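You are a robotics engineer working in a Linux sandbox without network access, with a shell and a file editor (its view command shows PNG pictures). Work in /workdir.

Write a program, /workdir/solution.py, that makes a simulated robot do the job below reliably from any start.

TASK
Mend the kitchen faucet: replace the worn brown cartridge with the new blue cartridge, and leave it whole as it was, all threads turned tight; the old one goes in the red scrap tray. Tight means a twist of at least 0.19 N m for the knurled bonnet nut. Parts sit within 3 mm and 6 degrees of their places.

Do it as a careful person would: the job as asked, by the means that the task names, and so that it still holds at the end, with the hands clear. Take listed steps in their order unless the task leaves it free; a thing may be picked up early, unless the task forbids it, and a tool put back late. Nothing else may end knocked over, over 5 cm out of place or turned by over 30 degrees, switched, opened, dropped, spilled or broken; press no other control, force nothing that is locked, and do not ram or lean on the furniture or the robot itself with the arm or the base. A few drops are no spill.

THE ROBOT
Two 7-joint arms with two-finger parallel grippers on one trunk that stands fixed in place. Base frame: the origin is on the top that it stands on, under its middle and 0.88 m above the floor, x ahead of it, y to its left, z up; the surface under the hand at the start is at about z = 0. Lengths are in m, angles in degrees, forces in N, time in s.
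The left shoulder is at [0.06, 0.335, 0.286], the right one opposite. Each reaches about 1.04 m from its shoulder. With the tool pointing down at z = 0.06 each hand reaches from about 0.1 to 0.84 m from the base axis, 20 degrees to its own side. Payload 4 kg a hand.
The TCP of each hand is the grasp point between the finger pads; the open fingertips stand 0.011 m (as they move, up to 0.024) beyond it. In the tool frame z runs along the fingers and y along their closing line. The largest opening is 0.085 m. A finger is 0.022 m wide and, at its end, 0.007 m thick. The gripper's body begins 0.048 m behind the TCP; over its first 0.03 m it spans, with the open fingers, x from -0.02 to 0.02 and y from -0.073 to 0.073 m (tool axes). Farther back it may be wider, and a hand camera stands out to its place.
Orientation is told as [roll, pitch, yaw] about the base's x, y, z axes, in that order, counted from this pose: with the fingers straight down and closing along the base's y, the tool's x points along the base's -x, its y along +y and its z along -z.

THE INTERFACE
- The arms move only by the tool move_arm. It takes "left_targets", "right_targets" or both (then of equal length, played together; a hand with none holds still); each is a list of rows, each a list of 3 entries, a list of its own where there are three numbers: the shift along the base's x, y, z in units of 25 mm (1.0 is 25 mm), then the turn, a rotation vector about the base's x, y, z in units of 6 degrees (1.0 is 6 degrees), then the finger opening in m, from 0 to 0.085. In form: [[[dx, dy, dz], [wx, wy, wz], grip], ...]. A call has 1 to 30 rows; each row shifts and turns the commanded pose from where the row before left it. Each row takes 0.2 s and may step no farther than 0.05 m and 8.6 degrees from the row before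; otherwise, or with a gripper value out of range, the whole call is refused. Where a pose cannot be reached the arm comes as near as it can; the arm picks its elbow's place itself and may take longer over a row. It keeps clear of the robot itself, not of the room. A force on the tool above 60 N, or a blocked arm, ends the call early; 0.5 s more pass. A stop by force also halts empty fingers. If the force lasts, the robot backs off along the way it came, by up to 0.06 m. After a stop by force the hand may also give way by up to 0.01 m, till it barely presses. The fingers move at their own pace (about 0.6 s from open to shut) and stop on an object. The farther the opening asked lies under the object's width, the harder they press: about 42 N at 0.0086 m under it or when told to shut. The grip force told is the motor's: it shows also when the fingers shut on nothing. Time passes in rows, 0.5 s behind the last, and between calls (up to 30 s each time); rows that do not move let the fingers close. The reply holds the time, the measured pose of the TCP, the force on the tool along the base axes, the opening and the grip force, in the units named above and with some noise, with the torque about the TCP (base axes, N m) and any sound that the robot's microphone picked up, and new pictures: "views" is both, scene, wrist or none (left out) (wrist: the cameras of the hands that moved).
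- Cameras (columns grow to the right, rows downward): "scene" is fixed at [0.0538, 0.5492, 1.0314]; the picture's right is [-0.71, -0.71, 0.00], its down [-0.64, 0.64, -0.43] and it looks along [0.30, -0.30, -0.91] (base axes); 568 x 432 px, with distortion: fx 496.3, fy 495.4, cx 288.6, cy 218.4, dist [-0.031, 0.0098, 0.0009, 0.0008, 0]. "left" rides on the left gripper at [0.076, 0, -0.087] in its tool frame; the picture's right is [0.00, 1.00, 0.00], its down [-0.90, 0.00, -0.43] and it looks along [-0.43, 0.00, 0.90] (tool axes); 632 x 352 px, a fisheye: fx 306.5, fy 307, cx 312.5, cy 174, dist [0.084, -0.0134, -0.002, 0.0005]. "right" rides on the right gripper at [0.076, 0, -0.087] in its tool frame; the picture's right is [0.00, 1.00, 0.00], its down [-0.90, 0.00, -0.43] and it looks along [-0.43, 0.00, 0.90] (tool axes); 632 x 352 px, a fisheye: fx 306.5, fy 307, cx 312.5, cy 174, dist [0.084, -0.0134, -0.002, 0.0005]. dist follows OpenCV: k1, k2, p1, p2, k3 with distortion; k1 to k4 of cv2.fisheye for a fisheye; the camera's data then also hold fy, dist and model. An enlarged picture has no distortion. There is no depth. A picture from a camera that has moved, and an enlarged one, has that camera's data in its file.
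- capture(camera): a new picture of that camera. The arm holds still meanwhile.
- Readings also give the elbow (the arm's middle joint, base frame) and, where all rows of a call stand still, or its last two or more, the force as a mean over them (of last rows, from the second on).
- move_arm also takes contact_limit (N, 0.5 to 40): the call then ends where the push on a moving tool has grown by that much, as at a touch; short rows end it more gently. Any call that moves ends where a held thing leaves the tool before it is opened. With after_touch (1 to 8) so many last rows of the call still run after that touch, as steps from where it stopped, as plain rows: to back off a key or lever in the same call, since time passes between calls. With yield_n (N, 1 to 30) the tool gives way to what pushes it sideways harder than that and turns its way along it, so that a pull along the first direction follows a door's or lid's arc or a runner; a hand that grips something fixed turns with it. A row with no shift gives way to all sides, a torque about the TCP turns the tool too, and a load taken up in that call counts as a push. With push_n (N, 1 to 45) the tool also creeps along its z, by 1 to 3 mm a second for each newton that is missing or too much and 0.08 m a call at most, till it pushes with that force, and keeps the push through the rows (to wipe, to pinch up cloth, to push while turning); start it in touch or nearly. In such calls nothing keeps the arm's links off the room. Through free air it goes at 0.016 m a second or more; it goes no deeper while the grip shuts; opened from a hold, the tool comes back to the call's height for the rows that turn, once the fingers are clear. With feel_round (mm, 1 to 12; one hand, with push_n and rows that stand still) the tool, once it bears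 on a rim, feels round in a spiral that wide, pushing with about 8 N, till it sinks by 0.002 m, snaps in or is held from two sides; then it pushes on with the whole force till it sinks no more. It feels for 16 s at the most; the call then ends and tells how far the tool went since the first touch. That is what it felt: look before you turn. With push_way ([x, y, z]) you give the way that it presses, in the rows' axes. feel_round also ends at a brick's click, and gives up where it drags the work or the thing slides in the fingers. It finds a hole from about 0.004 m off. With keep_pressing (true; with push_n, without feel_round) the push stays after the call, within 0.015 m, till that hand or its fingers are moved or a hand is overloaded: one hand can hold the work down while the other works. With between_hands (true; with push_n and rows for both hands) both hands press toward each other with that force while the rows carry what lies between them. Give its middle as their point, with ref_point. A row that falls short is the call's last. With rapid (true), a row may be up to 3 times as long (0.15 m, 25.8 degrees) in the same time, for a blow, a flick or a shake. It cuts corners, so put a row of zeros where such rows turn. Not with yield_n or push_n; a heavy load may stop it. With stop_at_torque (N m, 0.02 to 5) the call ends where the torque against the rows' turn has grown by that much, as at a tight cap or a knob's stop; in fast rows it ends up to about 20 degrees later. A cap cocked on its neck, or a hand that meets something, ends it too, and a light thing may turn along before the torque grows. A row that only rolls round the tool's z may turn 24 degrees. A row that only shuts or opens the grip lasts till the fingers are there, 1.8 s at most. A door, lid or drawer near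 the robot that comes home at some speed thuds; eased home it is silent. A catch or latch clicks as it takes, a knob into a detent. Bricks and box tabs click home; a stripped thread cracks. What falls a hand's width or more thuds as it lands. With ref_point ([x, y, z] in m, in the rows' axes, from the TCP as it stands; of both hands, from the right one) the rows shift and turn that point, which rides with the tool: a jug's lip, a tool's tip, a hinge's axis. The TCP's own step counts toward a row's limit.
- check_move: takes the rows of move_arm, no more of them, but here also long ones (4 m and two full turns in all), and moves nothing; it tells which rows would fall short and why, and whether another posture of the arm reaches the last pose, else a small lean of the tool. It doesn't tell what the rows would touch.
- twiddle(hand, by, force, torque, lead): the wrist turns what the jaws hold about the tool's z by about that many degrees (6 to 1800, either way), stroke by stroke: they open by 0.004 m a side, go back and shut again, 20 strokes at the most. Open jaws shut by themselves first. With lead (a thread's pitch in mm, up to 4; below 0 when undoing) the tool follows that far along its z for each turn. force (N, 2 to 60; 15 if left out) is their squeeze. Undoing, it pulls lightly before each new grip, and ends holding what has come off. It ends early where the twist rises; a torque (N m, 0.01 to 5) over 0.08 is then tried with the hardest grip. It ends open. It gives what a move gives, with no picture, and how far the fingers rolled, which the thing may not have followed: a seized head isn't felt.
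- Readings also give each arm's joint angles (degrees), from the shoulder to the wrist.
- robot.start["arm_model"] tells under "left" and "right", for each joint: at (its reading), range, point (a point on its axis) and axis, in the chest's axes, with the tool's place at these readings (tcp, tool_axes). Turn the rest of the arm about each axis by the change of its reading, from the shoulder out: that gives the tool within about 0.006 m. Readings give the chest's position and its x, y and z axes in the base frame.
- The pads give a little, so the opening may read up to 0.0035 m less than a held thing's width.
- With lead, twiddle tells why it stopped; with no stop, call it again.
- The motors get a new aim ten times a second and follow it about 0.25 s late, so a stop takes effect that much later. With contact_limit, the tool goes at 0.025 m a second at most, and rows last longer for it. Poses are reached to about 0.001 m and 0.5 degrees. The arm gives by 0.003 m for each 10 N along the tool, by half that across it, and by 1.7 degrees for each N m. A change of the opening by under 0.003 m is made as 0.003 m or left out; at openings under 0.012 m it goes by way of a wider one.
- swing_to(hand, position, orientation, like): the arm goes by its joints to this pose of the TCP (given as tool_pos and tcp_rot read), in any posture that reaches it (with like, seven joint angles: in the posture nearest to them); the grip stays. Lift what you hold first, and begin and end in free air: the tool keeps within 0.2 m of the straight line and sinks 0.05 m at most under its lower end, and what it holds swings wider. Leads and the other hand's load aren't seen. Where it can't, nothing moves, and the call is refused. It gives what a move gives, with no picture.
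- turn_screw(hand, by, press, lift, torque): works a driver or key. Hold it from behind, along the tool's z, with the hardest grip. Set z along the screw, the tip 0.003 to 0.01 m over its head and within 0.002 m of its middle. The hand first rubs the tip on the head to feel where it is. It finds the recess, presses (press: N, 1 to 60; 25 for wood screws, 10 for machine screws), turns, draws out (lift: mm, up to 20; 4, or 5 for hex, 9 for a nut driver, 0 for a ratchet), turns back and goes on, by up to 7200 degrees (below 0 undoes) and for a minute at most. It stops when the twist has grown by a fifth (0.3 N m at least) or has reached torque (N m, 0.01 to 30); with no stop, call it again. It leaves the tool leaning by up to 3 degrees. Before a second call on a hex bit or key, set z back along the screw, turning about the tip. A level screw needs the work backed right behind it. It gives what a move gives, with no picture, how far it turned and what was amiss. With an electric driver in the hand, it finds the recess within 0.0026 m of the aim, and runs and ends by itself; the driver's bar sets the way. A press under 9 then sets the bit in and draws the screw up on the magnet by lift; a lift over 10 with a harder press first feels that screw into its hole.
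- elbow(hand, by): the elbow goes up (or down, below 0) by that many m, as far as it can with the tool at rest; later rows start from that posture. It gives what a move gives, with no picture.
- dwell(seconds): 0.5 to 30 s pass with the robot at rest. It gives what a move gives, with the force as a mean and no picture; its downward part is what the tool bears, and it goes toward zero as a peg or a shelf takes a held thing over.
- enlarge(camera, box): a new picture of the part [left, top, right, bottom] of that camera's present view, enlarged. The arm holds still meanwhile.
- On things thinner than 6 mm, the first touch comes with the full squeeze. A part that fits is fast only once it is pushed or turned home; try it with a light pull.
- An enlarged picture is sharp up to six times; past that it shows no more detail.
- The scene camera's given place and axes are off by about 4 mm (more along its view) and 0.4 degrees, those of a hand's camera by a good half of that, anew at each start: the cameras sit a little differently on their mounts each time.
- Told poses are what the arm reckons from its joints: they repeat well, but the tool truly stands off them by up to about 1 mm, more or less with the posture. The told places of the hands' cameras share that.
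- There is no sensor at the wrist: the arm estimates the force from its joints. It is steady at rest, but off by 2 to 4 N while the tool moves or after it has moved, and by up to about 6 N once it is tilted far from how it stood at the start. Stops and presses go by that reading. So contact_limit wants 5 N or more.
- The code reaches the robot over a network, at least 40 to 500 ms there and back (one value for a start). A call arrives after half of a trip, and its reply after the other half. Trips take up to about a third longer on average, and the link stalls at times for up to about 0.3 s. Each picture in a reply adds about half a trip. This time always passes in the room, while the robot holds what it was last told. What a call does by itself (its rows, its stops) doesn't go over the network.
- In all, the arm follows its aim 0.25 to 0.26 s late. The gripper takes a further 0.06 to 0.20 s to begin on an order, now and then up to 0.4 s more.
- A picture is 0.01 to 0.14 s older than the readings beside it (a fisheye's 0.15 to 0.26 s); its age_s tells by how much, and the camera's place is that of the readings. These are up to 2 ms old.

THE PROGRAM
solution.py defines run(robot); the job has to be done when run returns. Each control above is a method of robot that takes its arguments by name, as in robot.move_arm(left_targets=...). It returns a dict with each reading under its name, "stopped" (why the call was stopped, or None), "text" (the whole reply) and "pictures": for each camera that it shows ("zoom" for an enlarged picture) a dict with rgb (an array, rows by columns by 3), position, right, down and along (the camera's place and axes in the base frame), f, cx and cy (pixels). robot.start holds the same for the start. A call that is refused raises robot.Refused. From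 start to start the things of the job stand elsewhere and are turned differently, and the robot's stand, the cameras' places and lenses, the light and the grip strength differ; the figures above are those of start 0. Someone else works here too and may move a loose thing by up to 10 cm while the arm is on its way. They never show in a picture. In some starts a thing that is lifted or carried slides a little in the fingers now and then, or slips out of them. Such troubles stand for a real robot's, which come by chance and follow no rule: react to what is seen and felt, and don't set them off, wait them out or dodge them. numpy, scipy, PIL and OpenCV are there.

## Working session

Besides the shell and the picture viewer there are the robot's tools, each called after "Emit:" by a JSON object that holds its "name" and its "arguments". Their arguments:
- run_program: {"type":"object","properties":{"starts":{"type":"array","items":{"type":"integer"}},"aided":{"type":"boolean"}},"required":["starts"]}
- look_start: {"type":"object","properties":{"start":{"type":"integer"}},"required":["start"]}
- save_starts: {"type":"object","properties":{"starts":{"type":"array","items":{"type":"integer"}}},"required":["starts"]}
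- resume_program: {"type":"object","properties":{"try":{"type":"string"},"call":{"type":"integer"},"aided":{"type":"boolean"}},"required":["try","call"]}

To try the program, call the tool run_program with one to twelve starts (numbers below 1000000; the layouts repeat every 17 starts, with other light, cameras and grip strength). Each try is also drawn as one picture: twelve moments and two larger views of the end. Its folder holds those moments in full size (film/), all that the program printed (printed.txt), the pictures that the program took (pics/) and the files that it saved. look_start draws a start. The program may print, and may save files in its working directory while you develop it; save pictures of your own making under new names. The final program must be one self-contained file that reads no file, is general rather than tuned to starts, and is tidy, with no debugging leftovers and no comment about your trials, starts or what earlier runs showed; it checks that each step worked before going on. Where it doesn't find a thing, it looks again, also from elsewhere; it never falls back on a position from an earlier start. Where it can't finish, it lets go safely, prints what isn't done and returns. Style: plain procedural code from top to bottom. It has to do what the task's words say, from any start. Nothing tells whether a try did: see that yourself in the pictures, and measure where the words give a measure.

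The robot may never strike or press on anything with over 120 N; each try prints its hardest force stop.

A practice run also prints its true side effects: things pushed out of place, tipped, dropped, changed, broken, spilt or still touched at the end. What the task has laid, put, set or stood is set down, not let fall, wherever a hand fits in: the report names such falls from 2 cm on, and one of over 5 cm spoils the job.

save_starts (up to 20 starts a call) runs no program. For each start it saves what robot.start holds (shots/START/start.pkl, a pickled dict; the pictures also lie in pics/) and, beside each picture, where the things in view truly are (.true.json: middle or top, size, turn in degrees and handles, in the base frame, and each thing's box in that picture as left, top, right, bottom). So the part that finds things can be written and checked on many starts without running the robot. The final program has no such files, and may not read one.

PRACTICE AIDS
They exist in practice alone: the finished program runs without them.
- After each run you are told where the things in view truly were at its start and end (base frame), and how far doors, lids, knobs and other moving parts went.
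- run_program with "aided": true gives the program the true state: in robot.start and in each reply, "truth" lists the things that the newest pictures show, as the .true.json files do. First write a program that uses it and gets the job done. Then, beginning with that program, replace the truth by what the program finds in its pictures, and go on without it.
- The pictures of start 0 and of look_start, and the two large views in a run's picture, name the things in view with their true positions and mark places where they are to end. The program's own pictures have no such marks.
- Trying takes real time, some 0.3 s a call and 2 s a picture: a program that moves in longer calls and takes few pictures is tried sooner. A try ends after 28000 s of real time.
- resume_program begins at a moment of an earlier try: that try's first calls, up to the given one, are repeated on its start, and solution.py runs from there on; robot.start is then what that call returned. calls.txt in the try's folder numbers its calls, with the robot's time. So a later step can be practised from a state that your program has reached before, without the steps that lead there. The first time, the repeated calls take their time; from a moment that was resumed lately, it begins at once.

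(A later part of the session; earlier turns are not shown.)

```bash
cd /workdir && cat dev/src/1_geo.py dev/src/2_shapes.py dev/src/3_see.py
```

```text
"""Replace the cartridge of a kitchen faucet.

The faucet is taken apart from the top, its parts are laid on the green mat, the worn cartridge is
set into the tray, and all is put together again round the new one. Parts are found by fitting
their outlines to the pictures of the hand's camera. One that has been moved or has slipped is
looked for, stood upright again and taken anew.

Lengths are in mm, angles in degrees, poses are 4 x 4 matrices in the robot's base frame. The bench
frame has its origin on the faucet's axis, x toward the wall and y toward the mat.
"""
from functools import lru_cache
from itertools import islice, product
from types import SimpleNamespace

import cv2
import numpy as np
from scipy.spatial.transform import Rotation

S = SimpleNamespace()
UP = np.array([0., 0., 1.])


class Mishap(Exception):
    """A step went wrong and may be tried anew."""


class Stuck(Exception):
    """The job cannot go on."""


# ---------------------------------------------------------------- poses and solids

def pose(at=(0, 0, 0), yaw=0, pitch=0, roll=0):
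    T = np.eye(4)
    T[:3, :3] = Rotation.from_euler('xyz', [roll, pitch, yaw], degrees=True).as_matrix()
    T[:3, 3] = at
    return T


def nudge(step):
    """The pose made of a shift and a rotation vector."""
    T = pose(step[:3])
    T[:3, :3] = Rotation.from_rotvec(step[3:], degrees=True).as_matrix()
    return T


def shifted(T, by):
    T = T.copy()
    T[:3, 3] += by
    return T


def inverse(T):
    return np.linalg.inv(T)


def apply(T, points):
    return np.asarray(points) @ T[:3, :3].T + T[:3, 3]


def norm(v):
    return np.sqrt(np.einsum('...i,...i', v, v))


def unit(v):
    return v / (norm(v)[..., None] + 1e-9)


def wrap(angle):
    return (angle + 180) % 360 - 180


def heading(v):
    return np.degrees(np.arctan2(v[1], v[0]))


def tilt(T):
    return angle_between(T[:3, 2], UP)


def angle_between(a, b):
    return np.degrees(np.arccos(np.clip(unit(a) @ unit(b), -1, 1)))


def turn_between(A, B):
    return np.degrees(Rotation.from_matrix(A[:3, :3].T @ B[:3, :3]).magnitude())


def swing(a, b):
    """The least turn that takes direction a to b, as a rotation vector."""
    return unit(np.cross(a, b) + [1e-6, 0, 0]) * angle_between(a, b)


def turned(by):
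    return nudge([0, 0, 0, *by])


def lattice(xs, ys, zs=0):
    return np.stack(np.meshgrid(xs, ys, zs, indexing='ij'), -1).astype(float)


def cylinder(radius, low, high, at=(0, 0), top=0., bottom=0., hollow=False):
    """An upright cylinder; top and bottom are the radii that its rims are rounded by."""
    T = pose((*at, (low + high) / 2))
    return SimpleNamespace(T=T, back=inverse(T), half=np.array([radius, radius, (high - low) / 2]),
                           round=True, top=top, bottom=bottom, hollow=hollow)


def box(xs, ys, zs, pitch=0, fillet=0., hollow=False):
    T = pose(np.mean([xs, ys, zs], axis=1), pitch=pitch)
    return SimpleNamespace(T=T, back=inverse(T), half=np.ptp([xs, ys, zs], axis=1) / 2,
                           round=False, top=fillet, bottom=fillet, hollow=hollow)


def distance(bodies, points):
    """Signed distance from points to the nearest of some (shape, pose) pairs."""
    nearest = np.full(points.shape[:-1], np.inf)
    for shape, T in bodies:
        gap, back = np.inf, inverse(T)
        for solid in shape:
            x, y, z = apply(solid.back @ back, points.reshape(-1, 3)).T
            fillet = np.where(z > 0, solid.top, solid.bottom)
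            sides = [np.hypot(x, y), abs(z)] if solid.round else [abs(x), abs(y), abs(z)]
            over = np.array(sides) - solid.half[-len(sides):, None] + fillet
            d = norm(np.maximum(over, 0).T) + np.minimum(over.max(0), 0) - fillet
            gap = np.maximum(gap, -d) if solid.hollow else np.minimum(gap, d)
        nearest = np.minimum(nearest, gap.reshape(nearest.shape))
    return nearest


def skin(shape):
    """Points spread over the outside of a shape."""
    points = []
    for solid in shape:
        if not solid.hollow:
            step = max(4, solid.half.min() / 2.5)
            grid = lattice(*[np.linspace(-1, 1, int(2 * h / step) + 2) for h in solid.half]).reshape(-1, 3)
            grid = grid[abs(grid).max(1) == 1]
            if solid.round:
                grid[:, :2] = unit(grid[:, :2]) * abs(grid[:, :2]).max(1, keepdims=True)
            points.append(apply(solid.T, grid * solid.half))
    return np.concatenate(points)


def wires(shape, step):
    """The curves that edges in a picture come from, as rows of point, tangent and rounding radius."""
    rows = []
    for solid in shape:
        curves = []
        if solid.round:
            radius, _, half = solid.half
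            angle = np.linspace(0, 2 * np.pi, int(2 * np.pi * radius / step) + 4, endpoint=False)
            out = np.stack([np.cos(angle), np.sin(angle), 0 * angle], 1)
            for side, fillet in ((1, solid.top), (-1, solid.bottom)):
                rim = out * (radius - fillet) + [0, 0, side * (half - fillet)]
                curves.append((rim, np.cross([0, 0, 1], out), fillet))
            heights = np.arange(solid.bottom - half + step / 2, half - solid.top, step)
            if not solid.hollow:
                curves.append((np.outer(heights, [0, 0, 1]), [0, 0, 1], radius))
        else:
            core = solid.half - solid.top
            for i, along in enumerate(np.eye(3)):
                line = np.outer(np.arange(step / 2 - core[i], core[i], step), along)
                for corner in ((0, 1, 1), (0, 1, -1), (0, -1, 1), (0, -1, -1)):
                    curves.append((line + np.roll(corner, i) * core, along, solid.top))
        for points, tangent, fillet in curves:
            tangents = np.broadcast_to(tangent, points.shape) @ solid.T[:3, :3].T
            for radius in {fillet, -fillet}:
                rows.append(np.c_[apply(solid.T, points), tangents, np.full(len(points), radius)])
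    return np.concatenate(rows)


# ---------------------------------------------------------------- what the things look like

def part(title, shape, seat, aside, bands, rests, flats=(), keyed=False):
    """A loose part, in a frame at the middle of its underside.

    `seat` is the height of that frame on the faucet, `aside` its place on the board. It can be gripped
    across `bands` (width, height), of which the first is the one to fit it by, and by `flats` (width,
    a frame whose y is the closing line). `rests` are those of its directions that may point up when
    it is not upright. A `keyed` part fits one way round only.
    """
    points = skin(shape)
    points = points[distance([(shape, np.eye(4))], points) < 2]
    return SimpleNamespace(title=title, shape=shape, skin=points, middle=UP * points[:, 2].mean(), seat=seat,
                           aside=aside, bands=bands, rests=np.array(rests), flats=flats, keyed=keyed,
                           wires={step: wires(shape, step) for step in (1.5, 4)})


CARTRIDGE = [cylinder(17.5, 0, 11.4), cylinder(17.5, 11.4, 38.6), cylinder(16.7, 30, 39.5), cylinder(12, 39.5, 54),
             cylinder(10.5, 50, 55.5), box((-5.1, 5.1), (-5.1, 5.1), (55.5, 74)),
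             box((-3.8, 3.8), (-3.8, 3.8), (70, 76)), box((-20.8, -17.3), (-3.1, 3.1), (10.2, 35.4))]
LEVER = [cylinder(19, 0, 25.4, top=3.6), box((-85.2, -16), (-7.5, 7.5), (22, 29.2), pitch=8.2, fillet=1.6),
         cylinder(2.9, 28.3, 28.4, at=(4, 5)), cylinder(2.9, 28.3, 28.4, at=(4, -5)),
         box((-5.2, 5.2), (-5.2, 5.2), (0, 17), hollow=True)]
DOME = [cylinder(28, 0, 49.3, top=8.5), cylinder(25.8, 0, 45.8, top=6, hollow=True),
        cylinder(13.4, 45.8, 49.3, hollow=True)]
NUT = [cylinder(25, 0, 41.2), cylinder(24.3, 30, 42), cylinder(22.2, 0, 37.6, hollow=True),
       cylinder(13.4, 37.6, 42, hollow=True)]
RING = [cylinder(18.3, 0, 8), cylinder(13.4, 0, 8, hollow=True)]
LEVER_ARM = pose((-42, 0, 24.4), pitch=8.2)
LYING, HEAD_DOWN = (-1, 0, 0), (0, 0, -1)
PARTS = {
    'lever': part('lever', LEVER, 137.2, (55, 315), [(38, 12), (38, 7), (38, 3)],
                  [(0.14, 1, 0), (0.14, -1, 0), (-0.1, 0, -1)],
                  [(7.2, LEVER_ARM @ pose(roll=90)), (15, LEVER_ARM)], keyed=True),
    'dome': part('dome cover', DOME, 87, (55, 240), [(56, 24), (56, 32), (56, 16)], [LYING, HEAD_DOWN],
                 [(49.3, pose((18, 0, 24.65), roll=90))]),
    'nut': part('bonnet nut', NUT, 90, (25, 165), [(50, 21), (50, 30), (50, 12)], [LYING, HEAD_DOWN],
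                [(42, pose((16, 0, 21), roll=90))]),
    'ring': part('pressure ring', RING, 119, (-50, 165), [(36.6, 9.5), (36.6, 4)], [LYING]),
    **{name: part(title, CARTRIDGE, 79, (55, -165), [(24, 50), (35, 28), (35, 18)],
                  [LYING, (-1, 0, -0.33)], [(76, pose(UP * 38, roll=90))], keyed=True)
       for name, title in (('old', 'worn cartridge'), ('new', 'new cartridge'))},
}
PITCH = 1.5

# What stands still, in the bench frame.
MAT = box((-130, 110), (130, 350), (0, 17))
FLOORS = [box((-500, 700), (-1200, 1200), (-200, 0)),               # bench top
          box((-140, 120), (-360, 360), (-50, 15)), MAT,            # job board
          box((-122, 62), (-112, 112), (0, 29)),                    # cleats
          box((-110, 50), (-100, 100), (0, 45)),                    # stone slab
          box((-143, -33), (377, 637), (-50, 16)),                  # panels beyond the board's ends
          box((-145, 63), (-655, -370), (-50, 19))]
FAUCET = [cylinder(33, 45, 50), cylinder(28, 45, 87), cylinder(21.5, 87, 101),
          box((-138, -22), (-11, 11), (58, 84), pitch=10), cylinder(11, 62, 85, at=(-127, 0))]
AROUND = [box((-61, -9), (-198, -146), (15, 24)),                   # jig
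          box((240, 260), (-190, 240), (-40, 300), pitch=36),       # leaflet
          box((140, 500), (-700, -270), (0, 145)),                  # tools behind the board
          box((5, 500), (540, 800), (0, 60))]                       # batteries
SHELF = [box((158, 900), (-1200, 1200), (328, 1200))]               # with all the space above it
TRAY = [box((-70, 70), (-55, 55), (0, 43)), box((-64, 64), (-49, 49), (19, 90), hollow=True)]
TRAY_FLOOR, TRAY_PLACE = 19, (-10, -290)
SPOTS = lattice(np.arange(-95, 76, 15), [-180, -165, -150, *np.arange(165, 316, 15)]).reshape(-1, 3)

# The robot, in the base frame.
SHOULDERS = {'left': np.array([60, 335, 286]), 'right': np.array([60, -335, 286])}
ROBOT = [cylinder(50, 0, 340, at=at[:2]) for at in SHOULDERS.values()]
BEHIND = [box((-400, -60), (-900, 900), (0, 1200))]
SENSE = {'left': -1, 'right': 1}
UPPER_ARM, FOREARM, WRIST = 420.8, 314.4, 309.5


def reach(width):
    """How far the fingers' ends stand beyond the TCP."""
    return np.sqrt(57.15 ** 2 - (width / 2 - 5.1) ** 2) - 32.2


@lru_cache(None)
def gripper(width):
    """The shape of the fingers at an opening, and points on the whole hand and wrist."""
    half, end = width / 2, -reach(width)
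    shape = [box((-20, 20), (-half - 31, half + 31), (46, 80))]
    for side in (1, -1):
        shape += [box((-11, 11), (side * half, side * (half + 7.5)), (end, end + 40)),
                  box((-12, 12), (side * (half + 7.5), side * (half + 17)), (end + 15, end + 40)),
                  box((-20, 20), (side * max(half - 8, 0), side * (half + 31)), (end + 40, 46))]
    behind = [cylinder(42, 70, 145), cylinder(50, 145, 365), box((60, 100), (-21, 21), (77, 117), pitch=25.5),
              box((30, 84), (-48, 48), (142, 175))]
    return SimpleNamespace(shape=shape, skin=skin(shape + behind))


def floor_under(points):
    """The height of the surface under some points."""
    local, height = apply(inverse(S.bench), points), 0
    for solid in FLOORS:
        over = (abs(local - solid.T[:3, 3]) < solid.half)[..., :2].all(-1)
        height = np.maximum(height, over * (solid.T[2, 3] + solid.half[2]))
    return np.where(in_tray(points), TRAY_FLOOR, height)


def in_tray(points):
    return (abs(apply(inverse(S.tray), points)) < TRAY[1].half)[..., :2].all(-1)


def other_parts(name=None):
    return [(PARTS[other].shape, T) for other, T in S.where.items() if other != name and T is not None]


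def things(but=None):
    """What may hide a part or stand in the hand's way on the board."""
    return [(FAUCET, S.bench), (TRAY, S.tray), *other_parts(but)]


def room(but=None):
    return [(FLOORS + AROUND, S.bench), (ROBOT, np.eye(4)), *things(but)]


def walls():
    """What the hand cannot pass over."""
    return [(SHELF, S.bench), (BEHIND, np.eye(4))]


def seat(name):
    return S.bench @ pose(UP * PARTS[name].seat)


def centre(name, T):
    return apply(T, PARTS[name].middle)


def off_axis(point):
    return norm(point[:2] - S.bench[:2, 3])


def below(name, point):
    """About where a part comes down when it falls from a point."""
    if off_axis(point) < 25:
        return centre(name, seat(name))
    return np.r_[point[:2], floor_under(point) + 15]


def lowest(name, T):
    return apply(T, PARTS[name].skin)[:, 2].min()


# ---------------------------------------------------------------- outlines in pictures

FAINT = 0.015


def make_view(picture, mount=np.eye(4), hidden=()):
    """A picture with its camera's pose and its colour gradients; `hidden` are bodies that block it."""
    eye = np.eye(4)
    eye[:3] = np.transpose([picture['right'], picture['down'], picture['along'],
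                            np.multiply(picture['position'], 1000)])
    shades = cv2.GaussianBlur(np.log(picture['rgb'].astype(np.float32) + 20), (0, 0), 1.0)
    slopes = [cv2.Sobel(shades, -1, i, 1 - i, scale=1 / 8) for i in (1, 0)]
    return SimpleNamespace(picture=picture, shades=shades, slopes=slopes, eye=eye @ mount, hidden=hidden)


def project(view, points):
    picture = view.picture
    seen = (np.asarray(points) - view.eye[:3, 3]) @ view.eye[:3, :3]
    aside = norm(seen[..., :2]) + 1e-9
    angle = np.arctan2(aside, seen[..., 2])
    if picture.get('model') == 'fisheye':
        radius = angle * np.polyval([*picture['dist'][::-1], 1], np.minimum(angle, 1.4) ** 2)
    else:
        radius = np.tan(np.minimum(angle, 1.4))
        if picture.get('model') == 'radial':
            radius = radius * np.polyval([*picture['dist'][1::-1], 1], np.minimum(radius, 1) ** 2)
    focal = np.array([picture['f'], picture.get('fy', picture['f'])])
    return seen[..., :2] * (radius / aside)[..., None] * focal + [picture['cx'], picture['cy']]


def scale(view, point):
    """Pixels to the mm at a point."""
    return view.picture['f'] / norm(point - view.eye[:3, 3])


def within(view, pixels, margin=0):
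    return ((pixels >= margin) & (pixels < np.subtract(view.picture['rgb'].shape[1::-1], 1 + margin))).all(-1)


def sample(image, pixels):
    """An image's values at a table of places."""
    return cv2.remap(image, pixels.astype(np.float32), None, cv2.INTER_LINEAR)


def outline(name, T, view, step=1.5, others=()):
    """Points of a part that show as edges in a view, with their pixels and the edges' normals."""
    rows = PARTS[name].wires[step]
    points, tangents = apply(T, rows[:, :3]), rows[:, 3:6] @ T[:3, :3].T
    aside = np.cross(tangents, view.eye[:3, 3] - points)
    sine = np.minimum(abs(rows[:, 6:]) / norm(aside)[:, None], 1)
    points = points + unit(aside) * rows[:, 6:] * np.sqrt(1 - sine ** 2)
    points = points + np.cross(unit(aside), tangents) * abs(rows[:, 6:]) * sine
    bodies = [(PARTS[name].shape, T)]
    keep = (abs(distance(bodies, points)) < 0.25) & within(view, project(view, points), 3)
    points, tangents = points[keep], tangents[keep]
    rays = unit(view.eye[:3, 3] - points)
    for lengths in (np.arange(1, 6, 1.5), np.arange(7, 70, 2.5)):
        keep = distance(bodies, points[:, None] + rays[:, None] * lengths[:, None]).min(1) > -0.15
        points, tangents, rays = points[keep], tangents[keep], rays[keep]
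    blockers = [*others, *view.hidden]
    if blockers:
        span = norm(view.eye[:3, 3] - points)[:, None, None] - 40
        steps = np.linspace(0.2, 1, 24)[:, None] ** 2
        keep = distance(blockers, points[:, None] + rays[:, None] * span * steps).min(1) > 0
        points, tangents = points[keep], tangents[keep]
    cells = np.round(project(view, points) / (0.8 * step * scale(view, T[:3, 3])))
    keep = np.unique(cells, axis=0, return_index=True)[1]
    points, tangents = points[keep], tangents[keep]
    pixels = project(view, points)
    return points, pixels, unit(project(view, points + 0.1 * tangents) - pixels) @ [[0, 1], [-1, 0]]


def edges_near(view, pixels, normals, span):
    """Edges that cross each normal within `span` pixels: their offsets and their strengths, 0 to 1."""
    offsets = np.arange(-np.ceil(span) - 1, np.ceil(span) + 2)
    places = pixels[:, None] + normals[:, None] * offsets[:, None]
    gx, gy = (sample(slope, places) for slope in view.slopes)
    nx, ny = normals.T[:, :, None, None]
    across, along = norm(gx * nx + gy * ny), norm(gy * nx - gx * ny)
    before, here, after = across[:, :-2], across[:, 1:-1], across[:, 2:]
    peak = (here > before) & (here >= after)
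    clear = np.maximum(here - 1.5 * along[:, 1:-1], 0)
    fraction = 0.5 * (after - before) / np.maximum(2 * here - before - after, 1e-6)
    return offsets[1:-1] + fraction * peak, peak * clear ** 2 / (clear ** 2 + FAINT ** 2)


def refine(name, T, views, spread, others=(), axes=np.eye(4), camera_spread=()):
    """Move a part's pose till its outline lies on the pictures' edges.

    `spread` tells how far the pose may be off along and about the `axes`. With `camera_spread`,
    the way that the camera sits on the hand is fitted too, and put right.
    """
    spread = np.r_[spread, camera_spread] + 1e-6
    basis = [nudge(0.01 * axis) for axis in np.eye(6)]
    total = np.zeros(len(spread))
    for span in (3, 1.5, 0.8, 0.5):
        frame = shifted(axes, centre(name, T) - axes[:3, 3])
        slopes, offsets, strengths = [], [], []
        for view in views:
            points, pixels, normals = outline(name, T, view, others=others)
            if len(points):
                size = scale(view, T[:3, 3])
                moves = [frame @ step @ inverse(frame) for step in basis]
                moves += [view.eye @ inverse(step) @ inverse(view.eye) for step in basis]
                moved = np.array([project(view, apply(move, points)) for move in moves[:len(spread)]])
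                slopes.append(((moved - pixels) * normals).sum(-1).T / (0.01 * size))
                offset, strength = edges_near(view, pixels, normals, 2 * span * size)
                offsets.append(offset / size)
                strengths.append(strength)
        if not slopes:
            break
        step = np.zeros(len(spread))
        for width in np.linspace(0.8, 0.4, 5) * span:
            matrix, pull = np.diag(spread ** -2), -total * spread ** -2
            for slope, offset, strength in zip(slopes, offsets, strengths):
                weight = strength * np.exp(-0.5 * ((offset - (slope @ step)[:, None]) / width) ** 2)
                weight /= (weight.sum(1, keepdims=True) + 0.3) * (2 * span) ** 2
                matrix = matrix + (slope.T * weight.sum(1)) @ slope
                pull = pull + slope.T @ (weight * offset).sum(1)
            step = np.linalg.solve(matrix, pull)
        total += step
        T = frame @ nudge(step[:6]) @ inverse(frame) @ T
        if len(camera_spread):
            S.mount = S.mount @ nudge(step[6:])
            for view in views:
                view.eye = view.eye @ nudge(step[6:])
    return T


def support(name, T, views, others=()):
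    """How well the pictures bear out the visible outline of a part, 0 to 1."""
    total, count = 0, 20
    for view in views:
        points, pixels, normals = outline(name, T, view, others=others)
        if len(points):
            width = max(0.5 * scale(view, T[:3, 3]), 0.8)
            offset, strength = edges_near(view, pixels, normals, 2 * width)
            total += (strength * np.exp(-0.5 * (offset / width) ** 2)).max(1).sum()
            count += len(points)
    return total / count


def slide(name, guesses, shifts, views, others=()):
    """Each guessed pose, moved by that one of the shifts with which it roughly matches best; the best first."""
    fields = []
    for view in views:
        gx, gy = view.slopes
        xx, yy, xy = (gx * gx).sum(-1), (gy * gy).sum(-1), (gx * gy).sum(-1)
        directions = np.dstack([xx - yy, 2 * xy]) / (xx + yy + FAINT ** 2)[..., None]
        fields.append(cv2.GaussianBlur(directions, (0, 0), 1.8 * scale(view, guesses[0][:3, 3])))
    ranked = []
    for T in guesses:
        total, count = np.zeros(len(shifts)), 30
        for view, field in zip(views, fields):
            points, _, normals = outline(name, T, view, 4, others)
            if len(points):
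                nx, ny = normals.T
                found = sample(field, project(view, points + shifts[:, None]))
                total += (found * np.transpose([nx * nx - ny * ny, 2 * nx * ny])).sum((1, 2))
                count += len(points)
        ranked.append((total.max() / count, shifted(T, shifts[total.argmax()])))
    return [T for _, T in sorted(ranked, key=lambda entry: -entry[0])]


# ---------------------------------------------------------------- colours in pictures

def tint(view, colour):
    """Where a picture is red, green or blue, 0 to 1."""
    red, green, blue = np.moveaxis(view.shades, -1, 0)
    lead = {'red': red - green - 0.55, 'green': np.minimum(green - red, green - blue - 0.03), 'blue': blue - red - 0.1}
    return np.clip(lead[colour] / 0.1, 0, 1)


def spread_over(points, views, images):
    """What each view's image holds at a table of points."""
    return np.array([sample(image, project(view, points)) for view, image in zip(views, images)])


def patch(views, colour, frame, grid, half):
    """At each point of a 4 mm grid: how well a rectangle of that colour, with no more of it round, fits there."""
    plan = spread_over(apply(frame, grid), views, [tint(view, colour) for view in views]).max(0)
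    sizes = [tuple(int(h / 4 + rim) * 2 + 1 for h in half[1::-1]) for rim in (0, 8)]
    inner, outer = (cv2.boxFilter(plan, -1, size, normalize=False) for size in sizes)
    return (2 * inner - outer) / np.prod(sizes[0])


def best_place(frames, grid, score):
    """The best score over a grid in each of some frames, and the pose at which it is reached."""
    best = -np.inf, None
    for frame in frames:
        scores = score(frame)
        if scores.max() > best[0]:
            best = scores.max(), frame @ pose(grid.reshape(-1, 3)[scores.argmax()])
    return best


def spot_bench(views):
    """The bench frame by the green mat and the red tray, and how well they show, 0 to 1."""
    grid = lattice(np.arange(-100, 900, 4), np.arange(-1000, 1000, 4))[:, :, 0]

    def score(frame):
        return (0.7 * patch(views, 'green', frame, grid + [*MAT.T[:2, 3], 17], MAT.half)
                + 0.3 * patch(views, 'red', frame, grid + [*TRAY_PLACE, 33], TRAY[0].half))

    rough = best_place([pose(yaw=yaw) for yaw in range(-40, 41, 5)], grid, score)[1]
    return best_place([pose(yaw=heading(rough[:, 0]) + yaw) for yaw in range(-4, 5)], grid, score)


def spot_tray(views):
    """The tray's frame, and how well it shows, 0 to 1."""
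    grid = lattice(np.arange(-260, 260, 4), np.arange(-260, 260, 4))[:, :, 0]
    return best_place([S.tray @ pose(yaw=yaw) for yaw in range(-90, 90, 5)], grid,
                      lambda frame: patch(views, 'red', frame, grid + UP * 40, TRAY[0].half))
```

```bash
cd /workdir && cat dev/src/4_arm.py dev/src/5_find.py
```

```text
# ---------------------------------------------------------------- the arm

MARGIN = 12
SHORTEST_SPAN, MOST_ROLL = 252, 160
OVERHEAD = pose((-20, 0, 300))


def read(what):
    return S.reading[f'{S.hand}_{what}']


def opening():
    return 1000 * read('width')


def hand_pose():
    """The hand's frame: at the TCP, x toward the camera, y along the closing line, z up the arm."""
    roll, pitch, yaw = read('tcp_rot')
    return pose(np.multiply(read('tool_pos'), 1000), yaw, pitch, roll) @ pose(yaw=180)


def held_pose():
    return hand_pose() @ S.held.inside


def split(T):
    """An orientation as a yaw and the lean that follows it."""
    lean = swing(UP, T[:3, 2])
    return heading((turned(-lean) @ T)[:, 0]), lean


def posture(T):
    """How the arm stands with its elbow up and the hand at T.

    `span` is from the shoulder to the wrist, `droop` that part of the wrist's bend which goes downward.
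    """
    out = apply(T, UP * WRIST) - SHOULDERS[S.hand]
    span, way = norm(out), unit(out)
    along = (UPPER_ARM ** 2 - FOREARM ** 2 + span ** 2) / (2 * span)
    elbow = way * along + unit(UP - way * way[2]) * np.sqrt(max(UPPER_ARM ** 2 - along ** 2, 0))
    forearm, ahead = unit(out - elbow), unit(out * [1, 1, 0])
    steadied = forearm + ahead * max(0.35 - forearm @ ahead, 0)
    droop = heading([-forearm[2], forearm @ ahead]) + heading([T[2, 2], T[:3, 2] @ ahead])
    return SimpleNamespace(span=span, elbow=SHOULDERS[S.hand] + elbow, bearing=heading(out), droop=droop,
                           lean=heading([elbow[2], elbow @ ahead]), bend=angle_between(forearm, -T[:3, 2]),
                           roll=-heading(steadied @ T[:3, :3]))


def reachable(T):
    """Whether the arm can bring the hand to T without its wrist going under the shelf."""
    arm, raised = posture(T), shifted(T, UP * (20 + 2 * tilt(T)))
    return (SHORTEST_SPAN < arm.span < 700 and arm.droop > 0 and arm.bend < 108
            and abs(arm.roll) < MOST_ROLL - 15 * (tilt(T) < 35) and clearance(raised, 85, walls()) > 8)


def strain(T):
    """By how many degrees the wrist comes near its limits."""
    arm = posture(T)
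    return max(abs(arm.roll) - 120, 0) + max(10 - arm.droop, 0)


def clearance(T, width, bodies, load=None):
    """How near the hand at T, with what it carries, comes to some bodies."""
    points = gripper(round(width)).skin
    if load is not None:
        points = np.r_[points, apply(load.inside, PARTS[load.name].skin)]
    return distance(bodies, apply(T, points)).min()


def play(steps, still=2, **options):
    """Move by steps of shift and turn, then stand still. Tells whether one of the options ended it."""
    rows = [[(np.array(step[:3]) / 25).tolist(), (np.array(step[3:]) / 6).tolist(), S.grip / 1000]
            for step in [*steps, *np.zeros((still, 6))]]
    for first in range(0, len(rows), 30):
        S.reading = S.robot.move_arm(**{f'{S.hand}_targets': rows[first:first + 30]}, **options)
        S.snapped |= 'snap' in str(S.reading.get('heard'))
        if S.held and opening() < S.held.width - 6:
            name = S.held.name
            S.hints[name], S.held = below(name, centre(name, held_pose())), None
            raise Mishap(f'the {PARTS[name].title} slipped out of the fingers')
        if S.reading['stopped'] and not options:
            S.bumps += 1
            raise (Mishap if S.bumps < 4 else Stuck)(S.reading['stopped'])
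        if S.reading['stopped']:
            return True
    return False


def steps_through(poses, stride):
    steps, last = [], hand_pose()
    for T in poses:
        shift = T[:3, 3] - last[:3, 3]
        turn = Rotation.from_matrix(T[:3, :3] @ last[:3, :3].T).as_rotvec(degrees=True)
        count = int(max(norm(shift) / stride, norm(turn) / 8.2)) + 1
        steps += [np.r_[shift, turn] / count] * count
        last = T
    return steps


def off_by(T):
    """How far the hand is from a pose, a degree counting as a mm."""
    return max(norm(T[:3, 3] - hand_pose()[:3, 3]), turn_between(T, hand_pose()))


def go(T, stride=25, **options):
    return play(steps_through([T], stride), **options)


def settle(T, tolerance=0.35):
    for _ in range(2):
        if off_by(T) > tolerance:
            go(T)
    if off_by(T) > 4:
        raise Mishap('the hand cannot get to where it should')


def fingers(width):
    S.grip = float(np.clip(width, 0, 85))
    play([], still=1)


def straight_line(start, goal):
    """Poses from start to goal, turning the way round that the wrist's roll allows."""
    (yaw, lean), (last_yaw, last_lean) = split(start), split(goal)
    arm, last_arm = posture(start), posture(goal)
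    about = last_arm.roll - arm.roll + wrap(last_arm.bearing - arm.bearing)
    first = np.r_[start[:3, 3], lean, yaw]
    change = np.r_[goal[:3, 3] - start[:3, 3], last_lean - lean, about + wrap(last_yaw - yaw - about)]
    count = int(max(norm(change[:3]) / 24, norm(change[3:]) / 8)) + 2
    return [nudge(key[:6]) @ pose(yaw=key[6]) for key in np.linspace(first, first + change, count)]


def route(goals):
    """A low, free way through some poses, or None. It keeps farther from things after each bump."""
    bodies, line, margin = room(), [hand_pose()], MARGIN + 20 * S.bumps
    for goal in goals:
        line += straight_line(line[-1], goal)[1:]
    lifts = np.zeros(len(line))
    for i, T in enumerate(line):
        while True:
            raised = shifted(T, UP * lifts[i])
            arm = posture(raised)
            lacking = max(margin - clearance(raised, opening(), bodies, S.held), SHORTEST_SPAN - arm.span, -arm.droop)
            if lacking <= 0:
                break
            lifts[i] += lacking + 3
            if lifts[i] > 330:
                return None
    levels = np.array([T[2, 3] for T in line])
    heights = levels + lifts
    for i in np.flatnonzero(lifts):
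        heights[max(i - 1, 0):i + 2] = np.maximum(heights[max(i - 1, 0):i + 2], levels[i] + lifts[i])
    heights = np.minimum(np.maximum.accumulate(heights), np.maximum.accumulate(heights[::-1])[::-1])
    way = [shifted(T, UP * rise) for T, rise in zip(line, heights - levels)]
    rolls = np.unwrap([posture(T).roll for T in way], period=360)
    way = [T @ pose(yaw=np.clip(roll, -MOST_ROLL, MOST_ROLL) - roll) for T, roll in zip(way, rolls)]
    free = all(clearance(T, opening(), bodies, S.held) > 3 and clearance(T, opening(), walls()) > 0 for T in way)
    return [way[0], *way, way[-1], goals[-1]] if free else None


def raise_elbow():
    if 1000 * read('elbow')[2] < posture(hand_pose()).elbow[2] - 20:
        S.reading = S.robot.elbow(hand=S.hand, by=0.3)


def follow_route(goal):
    """Go to a pose by a free way. The elbow sinks when the hand leans over, so it is raised now and then."""
    drawn_back = [shifted(T, -60 * S.bench[:3, 0]) for T in (hand_pose(), goal)]
    overhead = S.bench @ OVERHEAD
    way = (route([goal]) or route([*drawn_back, goal]) or route([overhead, goal])
           or route([drawn_back[0], overhead, drawn_back[1], goal]))
    if way is None:
        raise Mishap('there is no free way for the hand')
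    leg = []
    for T in way:
        if leg and angle_between(T[:3, 2], hand_pose()[:3, 2]) > 24:
            play(steps_through(leg, 30))
            raise_elbow()
            leg = []
        leg.append(T)
    play(steps_through(leg, 30))


def unwind():
    """Take the twist out of the arm, above the mat, with the upper arm upright and the wrist almost straight."""
    out = pose(SHOULDERS[S.hand], heading(S.bench[:, 0]) + 55) @ pose((378, 0, -65), pitch=-30)
    follow_route(out @ pose(yaw=np.copysign(70, posture(hand_pose()).roll)))
    arm, sense = posture(hand_pose()), SENSE[S.hand]
    like = [sense * arm.bearing, arm.lean, 0, read('joint angles')[3], 0, arm.bend, sense * arm.roll]
    try:
        S.reading = S.robot.swing_to(hand=S.hand, position=read('tool_pos'), orientation=read('tcp_rot'),
                                     like=np.array(like).tolist())
    except S.robot.Refused as refusal:
        print(f'The arm keeps its posture: {refusal}')


def travel(goal, tolerance=2):
    joints = read('joint angles')
    if abs(joints[2]) > 75 or joints[5] < 0:
        unwind()
    follow_route(goal)
    raise_elbow()
    settle(goal, tolerance)


def free_for_travel(T, width, bodies, load=None):
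    return reachable(T) and clearance(T, width, bodies, load) > MARGIN


def park(hand, yaw):
    """Move a hand out to its own side, for a bench that is turned by `yaw`."""
    S.hand, S.grip = hand, 85
    here, shoulder = hand_pose(), SHOULDERS[hand]
    place = apply(pose(shoulder, yaw), (220, 120 * np.sign(shoulder[1]), 135))
    turn = heading(place - shoulder) - heading(here[:3, 3] - shoulder)
    go(shifted(pose(yaw=turn) @ shifted(here, -here[:3, 3]), place), 35)


# ---------------------------------------------------------------- looking for things

LIKELY, SURE = 0.45, 0.55
RESTING = (2, 2, 1, 0.5, 0.5, 3)
ON_AXIS = (0.5, 0.5, 4, 1.5, 1.5, 3)
ANYHOW = (5, 5, 5, 12, 12, 12)


def look(point=None, radius=55):
    """A picture by the hand's camera: all of it, or enlarged round a point."""
    if point is None:
        picture = S.robot.capture(camera=S.hand)['pictures'][S.hand]
    else:
        camera = SimpleNamespace(picture=S.lens, eye=hand_pose() @ S.camera)
        size = np.subtract(S.lens['rgb'].shape[1::-1], 1)
        half = int(np.clip(radius * scale(camera, point), 53, size[1] / 2))
        middle = np.clip(project(camera, point), half, size - half).astype(int)
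        frame = np.r_[middle - half, middle + half].tolist()
        picture = S.robot.enlarge(camera=S.hand, box=frame)['pictures']['zoom']
    return make_view(picture, S.mount, [(gripper(round(opening())).shape, hand_pose())])


def aim(point, yaw, pitch, height):
    """The hand's pose, at a height, from which its camera looks straight at a point."""
    T = pose(yaw=heading(S.bench[:, 0]) + yaw, pitch=pitch)
    eye = T @ S.camera
    back = (height + eye[2, 3] - point[2]) / eye[2, 2]
    return shifted(T, point + back * eye[:3, 2] - eye[:3, 3])


def sights_of(point):
    """Free poses from which the camera sees a point, the plainest first, each with its line of sight."""
    bodies, sights = room(), []
    for height, pitch, yaw in product((max(point[2] + 130, 220), 300), (0, -15, -30), (0, -60, 60, -115, 115)):
        for back in (0, 40, 80, 120):
            T = shifted(aim(point, yaw, pitch, height), -back * S.bench[:3, 0])
            sight = (T @ S.camera)[:3, 3] - point
            ray = point + np.outer(np.linspace(0.15, 1, 30), sight)
            if free_for_travel(T, 85, bodies) and distance([(AROUND, S.bench)], ray).min() > 0:
                sights.append((T, sight))
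                break
    if len(sights) < 3:
        raise Mishap('the camera cannot get round the place')
    return sights


def look_round(point):
    """Enlarged pictures of a point from three sides."""
    sights = sights_of(point)
    chosen = sights[:1]
    while len(chosen) < 3:
        chosen.append(max(sights, key=lambda one: min(angle_between(one[1], other[1]) for other in chosen)))
    views = []
    for T, _ in sorted(chosen, key=lambda one: posture(one[0]).roll):
        travel(T)
        views.append(look(point, 95))
    return views


def survey():
    """Wide pictures of the whole board, always from the same poses."""
    fingers(85)
    views = []
    for y, yaw in ((-250, 0), (0, 0), (250, 0), (150, -90), (-120, 90)):
        travel(S.bench @ pose((-30, y, 310), yaw, -10), 0.5)
        views.append(look())
    return views


def blot(view, bodies, image):
    """Clear an image where some bodies are."""
    for shape, T in bodies:
        hull = cv2.convexHull(project(view, apply(T, skin(shape))).astype(np.int32))
        cv2.fillConvexPoly(image, hull, 0)
        cv2.polylines(image, [hull], True, 0, 5)
    return image


def changes(view, before):
    """Where a picture differs from an earlier one from the same pose, 0 to 1."""
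    now = view.shades - np.median(view.shades - before.shades, axis=(0, 1)).astype(np.float32)
    near = np.ones((3, 3), np.uint8)
    beyond = np.maximum(now - cv2.dilate(before.shades, near), cv2.erode(before.shades, near) - now)
    return np.clip((beyond.max(-1) - 0.08) / 0.3, 0, 1)


def likely_places(name, views):
    """Where a survey shows something blue, for the new cartridge, or else something that was not there."""
    grid = apply(S.bench, lattice(np.arange(-330, 260, 4), np.arange(-600, 600, 4))[:, :, 0])
    grid[..., 2] = floor_under(grid) + 15
    known = other_parts(name) + ([] if name == 'new' else S.first_parts)
    counts = [blot(view, known, np.ones(view.shades.shape[:2], np.float32)) for view in views]
    signs = [count * (tint(view, 'blue') if name == 'new' else changes(view, before))
             for view, before, count in zip(views, S.first_views, counts)]
    heat = spread_over(grid, views, signs).sum(0) / (spread_over(grid, views, counts).sum(0) + 1)
    heat = cv2.GaussianBlur(heat, (0, 0), 3)
    for _ in range(5):
        place = grid.reshape(-1, 3)[heat.argmax()]
        if heat.max() > 0.02:
            yield place
        heat[norm(grid - place) < 50] = 0


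def looks_blue(name, T, views):
    body = apply(T, [[[0, 0, z] for z in range(12, 40, 2)]])
    return spread_over(body, views, [tint(view, 'blue') for view in views]).mean() > 0.25


def best_fit(name, guesses, views, spread, axes=np.eye(4)):
    """The best supported of the poses that some guesses lead to, and its support."""
    others = things(name)
    fits = [refine(name, T, views, spread, others, axes) for T in guesses]
    return max(((T, support(name, T, views, others)) for T in fits), key=lambda fit: fit[1])


def find_rib(name, T, views):
    """A cartridge's pose with the right turn about its own axis."""
    spins = [T @ pose(yaw=spin) for spin in range(0, 360, 6)]
    marks = np.array([support(name, spun, views) for spun in spins]).reshape(4, -1)
    return best_fit(name, spins[marks.sum(0).argmax()::marks.shape[1]], views, (1, 1, 1, 2, 2, 5), T)


def can_rest(name, T):
    """Whether a part at T is on the faucet, or lies on something without being inside anything."""
    middle = centre(name, T)
    if min(off_axis(middle), off_axis(T[:3, 3])) < 20:
        return lowest(name, T) > PARTS[name].seat - 4
    taken = any(norm(middle - centre(other, at)) < 20 for other, at in S.where.items()
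                if other != name and at is not None)
    return not taken and abs(distance(room(name), apply(T, PARTS[name].skin)).min()) < 5


def unlike(poses, angle):
    """Those of some poses that are turned by more than an angle from all that come before them."""
    kept = []
    for T in poses:
        if all(turn_between(T, other) > angle for other in kept):
            kept.append(T)
    return kept


def identify(name, point, views):
    """The pose of a part that lies anyhow near a point or sits on the faucet, and its support."""
    part, others = PARTS[name], things(name)
    shifts = lattice(np.arange(-36, 37, 3), np.arange(-36, 37, 3), (0, 8, 16)).reshape(-1, 3)
    shifts[:, 2] += floor_under(point + shifts) - floor_under(point)
    guesses = []
    for up in (UP, *part.rests):
        yaws = range(0, 360, 10) if name == 'lever' or abs(up[2]) < 1 else [0]
        lying = [S.bench @ pose(yaw=yaw) @ turned(swing(up, UP)) for yaw in yaws]
        lying = [shifted(T, [*(point - centre(name, T))[:2], floor_under(point) - lowest(name, T)]) for T in lying]
        guesses += unlike(slide(name, lying, shifts, views, others), 45)[:4]
    if off_axis(point) < 65:
        leans = [np.eye(4)] + [pose(yaw=way, pitch=lean) @ pose(yaw=-way)
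                               for lean in (12, 26, 40) for way in range(0, 360, 60 if lean < 20 else 30)]
        yaws = (0, -20, 20) if name == 'lever' else [0]
        perched = [seat(name) @ lean @ pose(UP * 25, yaw) for lean in leans for yaw in yaws]
        shifts = lattice(np.arange(-9, 10, 3), np.arange(-9, 10, 3), np.arange(-24, 45, 3)).reshape(-1, 3)
        guesses += [seat(name), *unlike(slide(name, perched, shifts, views, others), 10)[:4]]
    fits = [refine(name, T, views, ANYHOW, others) for T in guesses]
    T, _ = best_fit(name, [T for T in fits if can_rest(name, T)] or fits, views, ANYHOW)
    T, mark = best_fit(name, [T] + [shifted(T, by * axis) for axis in np.eye(3) for by in (7, -7)], views, ANYHOW)
    if part.shape is CARTRIDGE:
        T, mark = find_rib(name, T, views)
        mark *= looks_blue(name, T, views) == (name == 'new')
    return T, mark if can_rest(name, T) else 0.7 * mark


def inspect(name, point):
    """Look for a part at a point, and once more if it shows dimly or off to the side: its pose and support."""
    fits = [(None, 0)]
    for _ in range(2):
        try:
            T, mark = identify(name, point, look_round(point))
        except Mishap:
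            break
        fits.append((T, mark))
        if mark < 0.38 or mark > SURE and norm(centre(name, T) - point) < 45:
            break
        point = centre(name, T)
    return max(fits, key=lambda fit: fit[1])


def places_to_look(name):
    if name in S.hints:
        yield S.hints.pop(name)
    yield from likely_places(name, survey())
    yield centre(name, seat(name))


def locate(name):
    """The pose of a part, which is looked for if it is not known."""
    for _ in range(3):
        if S.where[name] is None:
            fingers(85)
            best = LIKELY
            for place in places_to_look(name):
                T, mark = inspect(name, place)
                if mark > best:
                    best, S.where[name] = mark, T
                if mark > SURE:
                    break
    if S.where[name] is None:
        raise Stuck(f'the {PARTS[name].title} is nowhere to be seen')
    return S.where[name]


def confirm(name, T, spread=RESTING):
    """See from where the hand is that a part is at T, and return its exact pose."""
    S.where[name], S.hints[name] = None, centre(name, T)
    view = look(centre(name, T))
    found, mark = best_fit(name, [T], [view], spread)
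    if mark < LIKELY or norm(centre(name, found) - centre(name, T)) > 6:
        raise Mishap(f'the {PARTS[name].title} is not where it was')
    S.where[name] = found
    S.hints.pop(name, None)
    return found


def check_hold():
    """See how the part sits between the fingers; it may have slid."""
    name, T, hand = S.held.name, held_pose(), hand_pose()
    views = [look(centre(name, T))]
    shifts = lattice(np.arange(-10, 11, 2), 0, np.arange(-16, 7, 2)).reshape(-1, 3) @ hand[:3, :3].T
    pads = hand @ pose(UP * (8 - reach(S.held.width)))
    swung = [pads @ pose(pitch=pitch) @ inverse(pads) @ T for pitch in range(-32, 33, 8)]
    found, mark = best_fit(name, [T], views, (2, 1, 2, 0.5, 2, 2), hand)
    slid, slid_mark = best_fit(name, slide(name, swung, shifts, views)[:3], views, (2, 1, 2, 0.5, 5, 2), hand)
    if slid_mark > mark + 0.05:
        found, mark = slid, slid_mark
    if mark > 0.4:
        S.held.inside = inverse(hand) @ found


def find_bench():
    """Find the job board, choose the arm that works there, and move the other one away."""
    pictures = S.robot.start['pictures']
    mark, S.bench = spot_bench([make_view(picture) for picture in pictures.values()])
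    if mark < 0.4:
        for hand in SHOULDERS:
            park(hand, 0)
        mark, S.bench = spot_bench([make_view(S.robot.capture(camera=name)['pictures'][name]) for name in pictures])
    if mark < 0.25:
        raise Stuck('the job board is nowhere to be seen')
    worker, idle = ('left', 'right') if S.bench[1, 3] > 0 else ('right', 'left')
    park(idle, heading(S.bench[:, 0]))
    S.hand, S.lens = worker, pictures[worker]
    reading, S.reading = S.reading, S.robot.start
    S.camera = inverse(hand_pose()) @ make_view(S.lens).eye
    S.reading = reading
    under_shelf = apply(inverse(S.bench), hand_pose()[:3, 3])[0]
    go(shifted(hand_pose(), -max(under_shelf, 0) * S.bench[:3, 0]))
    S.tray = S.bench @ pose((*TRAY_PLACE, 0))
    S.where.update({name: seat(name) for name in ('lever', 'dome')})
    return True


def remount(shift, views):
    """Take the camera to sit elsewhere on the hand, by a shift along the hand's axes."""
    change = inverse(S.camera @ S.mount) @ pose(shift) @ S.camera @ S.mount
    S.mount = S.mount @ change
    for view in views:
        view.eye = view.eye @ change


def calibrate(views, span):
    """Set the bench frame by views of the lever from all round, which also tell how the camera sits on the hand."""
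    shifts = lattice(np.arange(-span, span + 1, 2), np.arange(-span, span + 1, 2)).reshape(-1, 3)
    guesses = [seat('lever') @ pose(yaw=yaw) for yaw in np.linspace(-0.4, 0.4, 7) * span]
    seen = [best_fit('lever', slide('lever', guesses, shifts, [view])[:2], [view], (3, 3, 0, 0, 0, 3))[0]
            for view in views]
    rows = np.vstack([np.c_[np.eye(2), -(view.eye @ inverse(S.camera))[:2, :2]] for view in views])
    x, y, *offset = np.linalg.pinv(rows) @ np.ravel([T[:2, 3] for T in seen])
    remount((*offset, 0), views)
    lever = pose((x, y, PARTS['lever'].seat), np.median([heading(T[:, 0]) for T in seen]))
    for _ in range(2):
        lever = refine('lever', lever, views, (3, 3, 1, 0, 0, 3), camera_spread=(2, 2, 2, 0.3, 0.3, 0.3))
    if support('lever', lever, views) < SURE:
        raise Mishap('the faucet cannot be made out')
    # Upright views cannot tell the camera's height on the hand from the lever's, which is known.
    remount(UP * (PARTS['lever'].seat - lever[2, 3]), views)
    S.bench = pose((*lever[:2, 3], 0), heading(lever[:, 0]))
    S.where.update({name: seat(name) for name in PARTS if name != 'new'})


def find_faucet():
    """Find the faucet's axis, first roughly and then from near."""
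    S.mount = np.eye(4)
    unwind()
    travel(S.bench @ pose((-30, 0, 310), 0, -10))
    S.bench = spot_bench([look()])[1]
    for yaws, heights, radius, span in (((-110, 0, 110), [290], 95, 30), ((110, 0, -110), [290, 205], 45, 6)):
        views = []
        for yaw, height in product(yaws, heights):
            travel(S.bench @ pose(UP * height, yaw))
            views.append(look(centre('lever', seat('lever')), radius))
        calibrate(views, span)
    return True


def find_tray(views):
    """Update the tray's place; tells how far off it was."""
    mark, found = spot_tray(views)
    if mark < 0.4:
        raise Mishap('the tray is not in sight')
    moved, S.tray = norm(found[:3, 3] - S.tray[:3, 3]), found
    return moved


def take_stock():
    """Find the tray and the new cartridge, and keep pictures of how the board looks before the work."""
    S.first_views = survey()
    find_tray(S.first_views[:1])
    for place in islice(likely_places('new', S.first_views), 1):
        S.hints['new'] = place
    locate('new')
    S.first_parts = other_parts()
    return True
```

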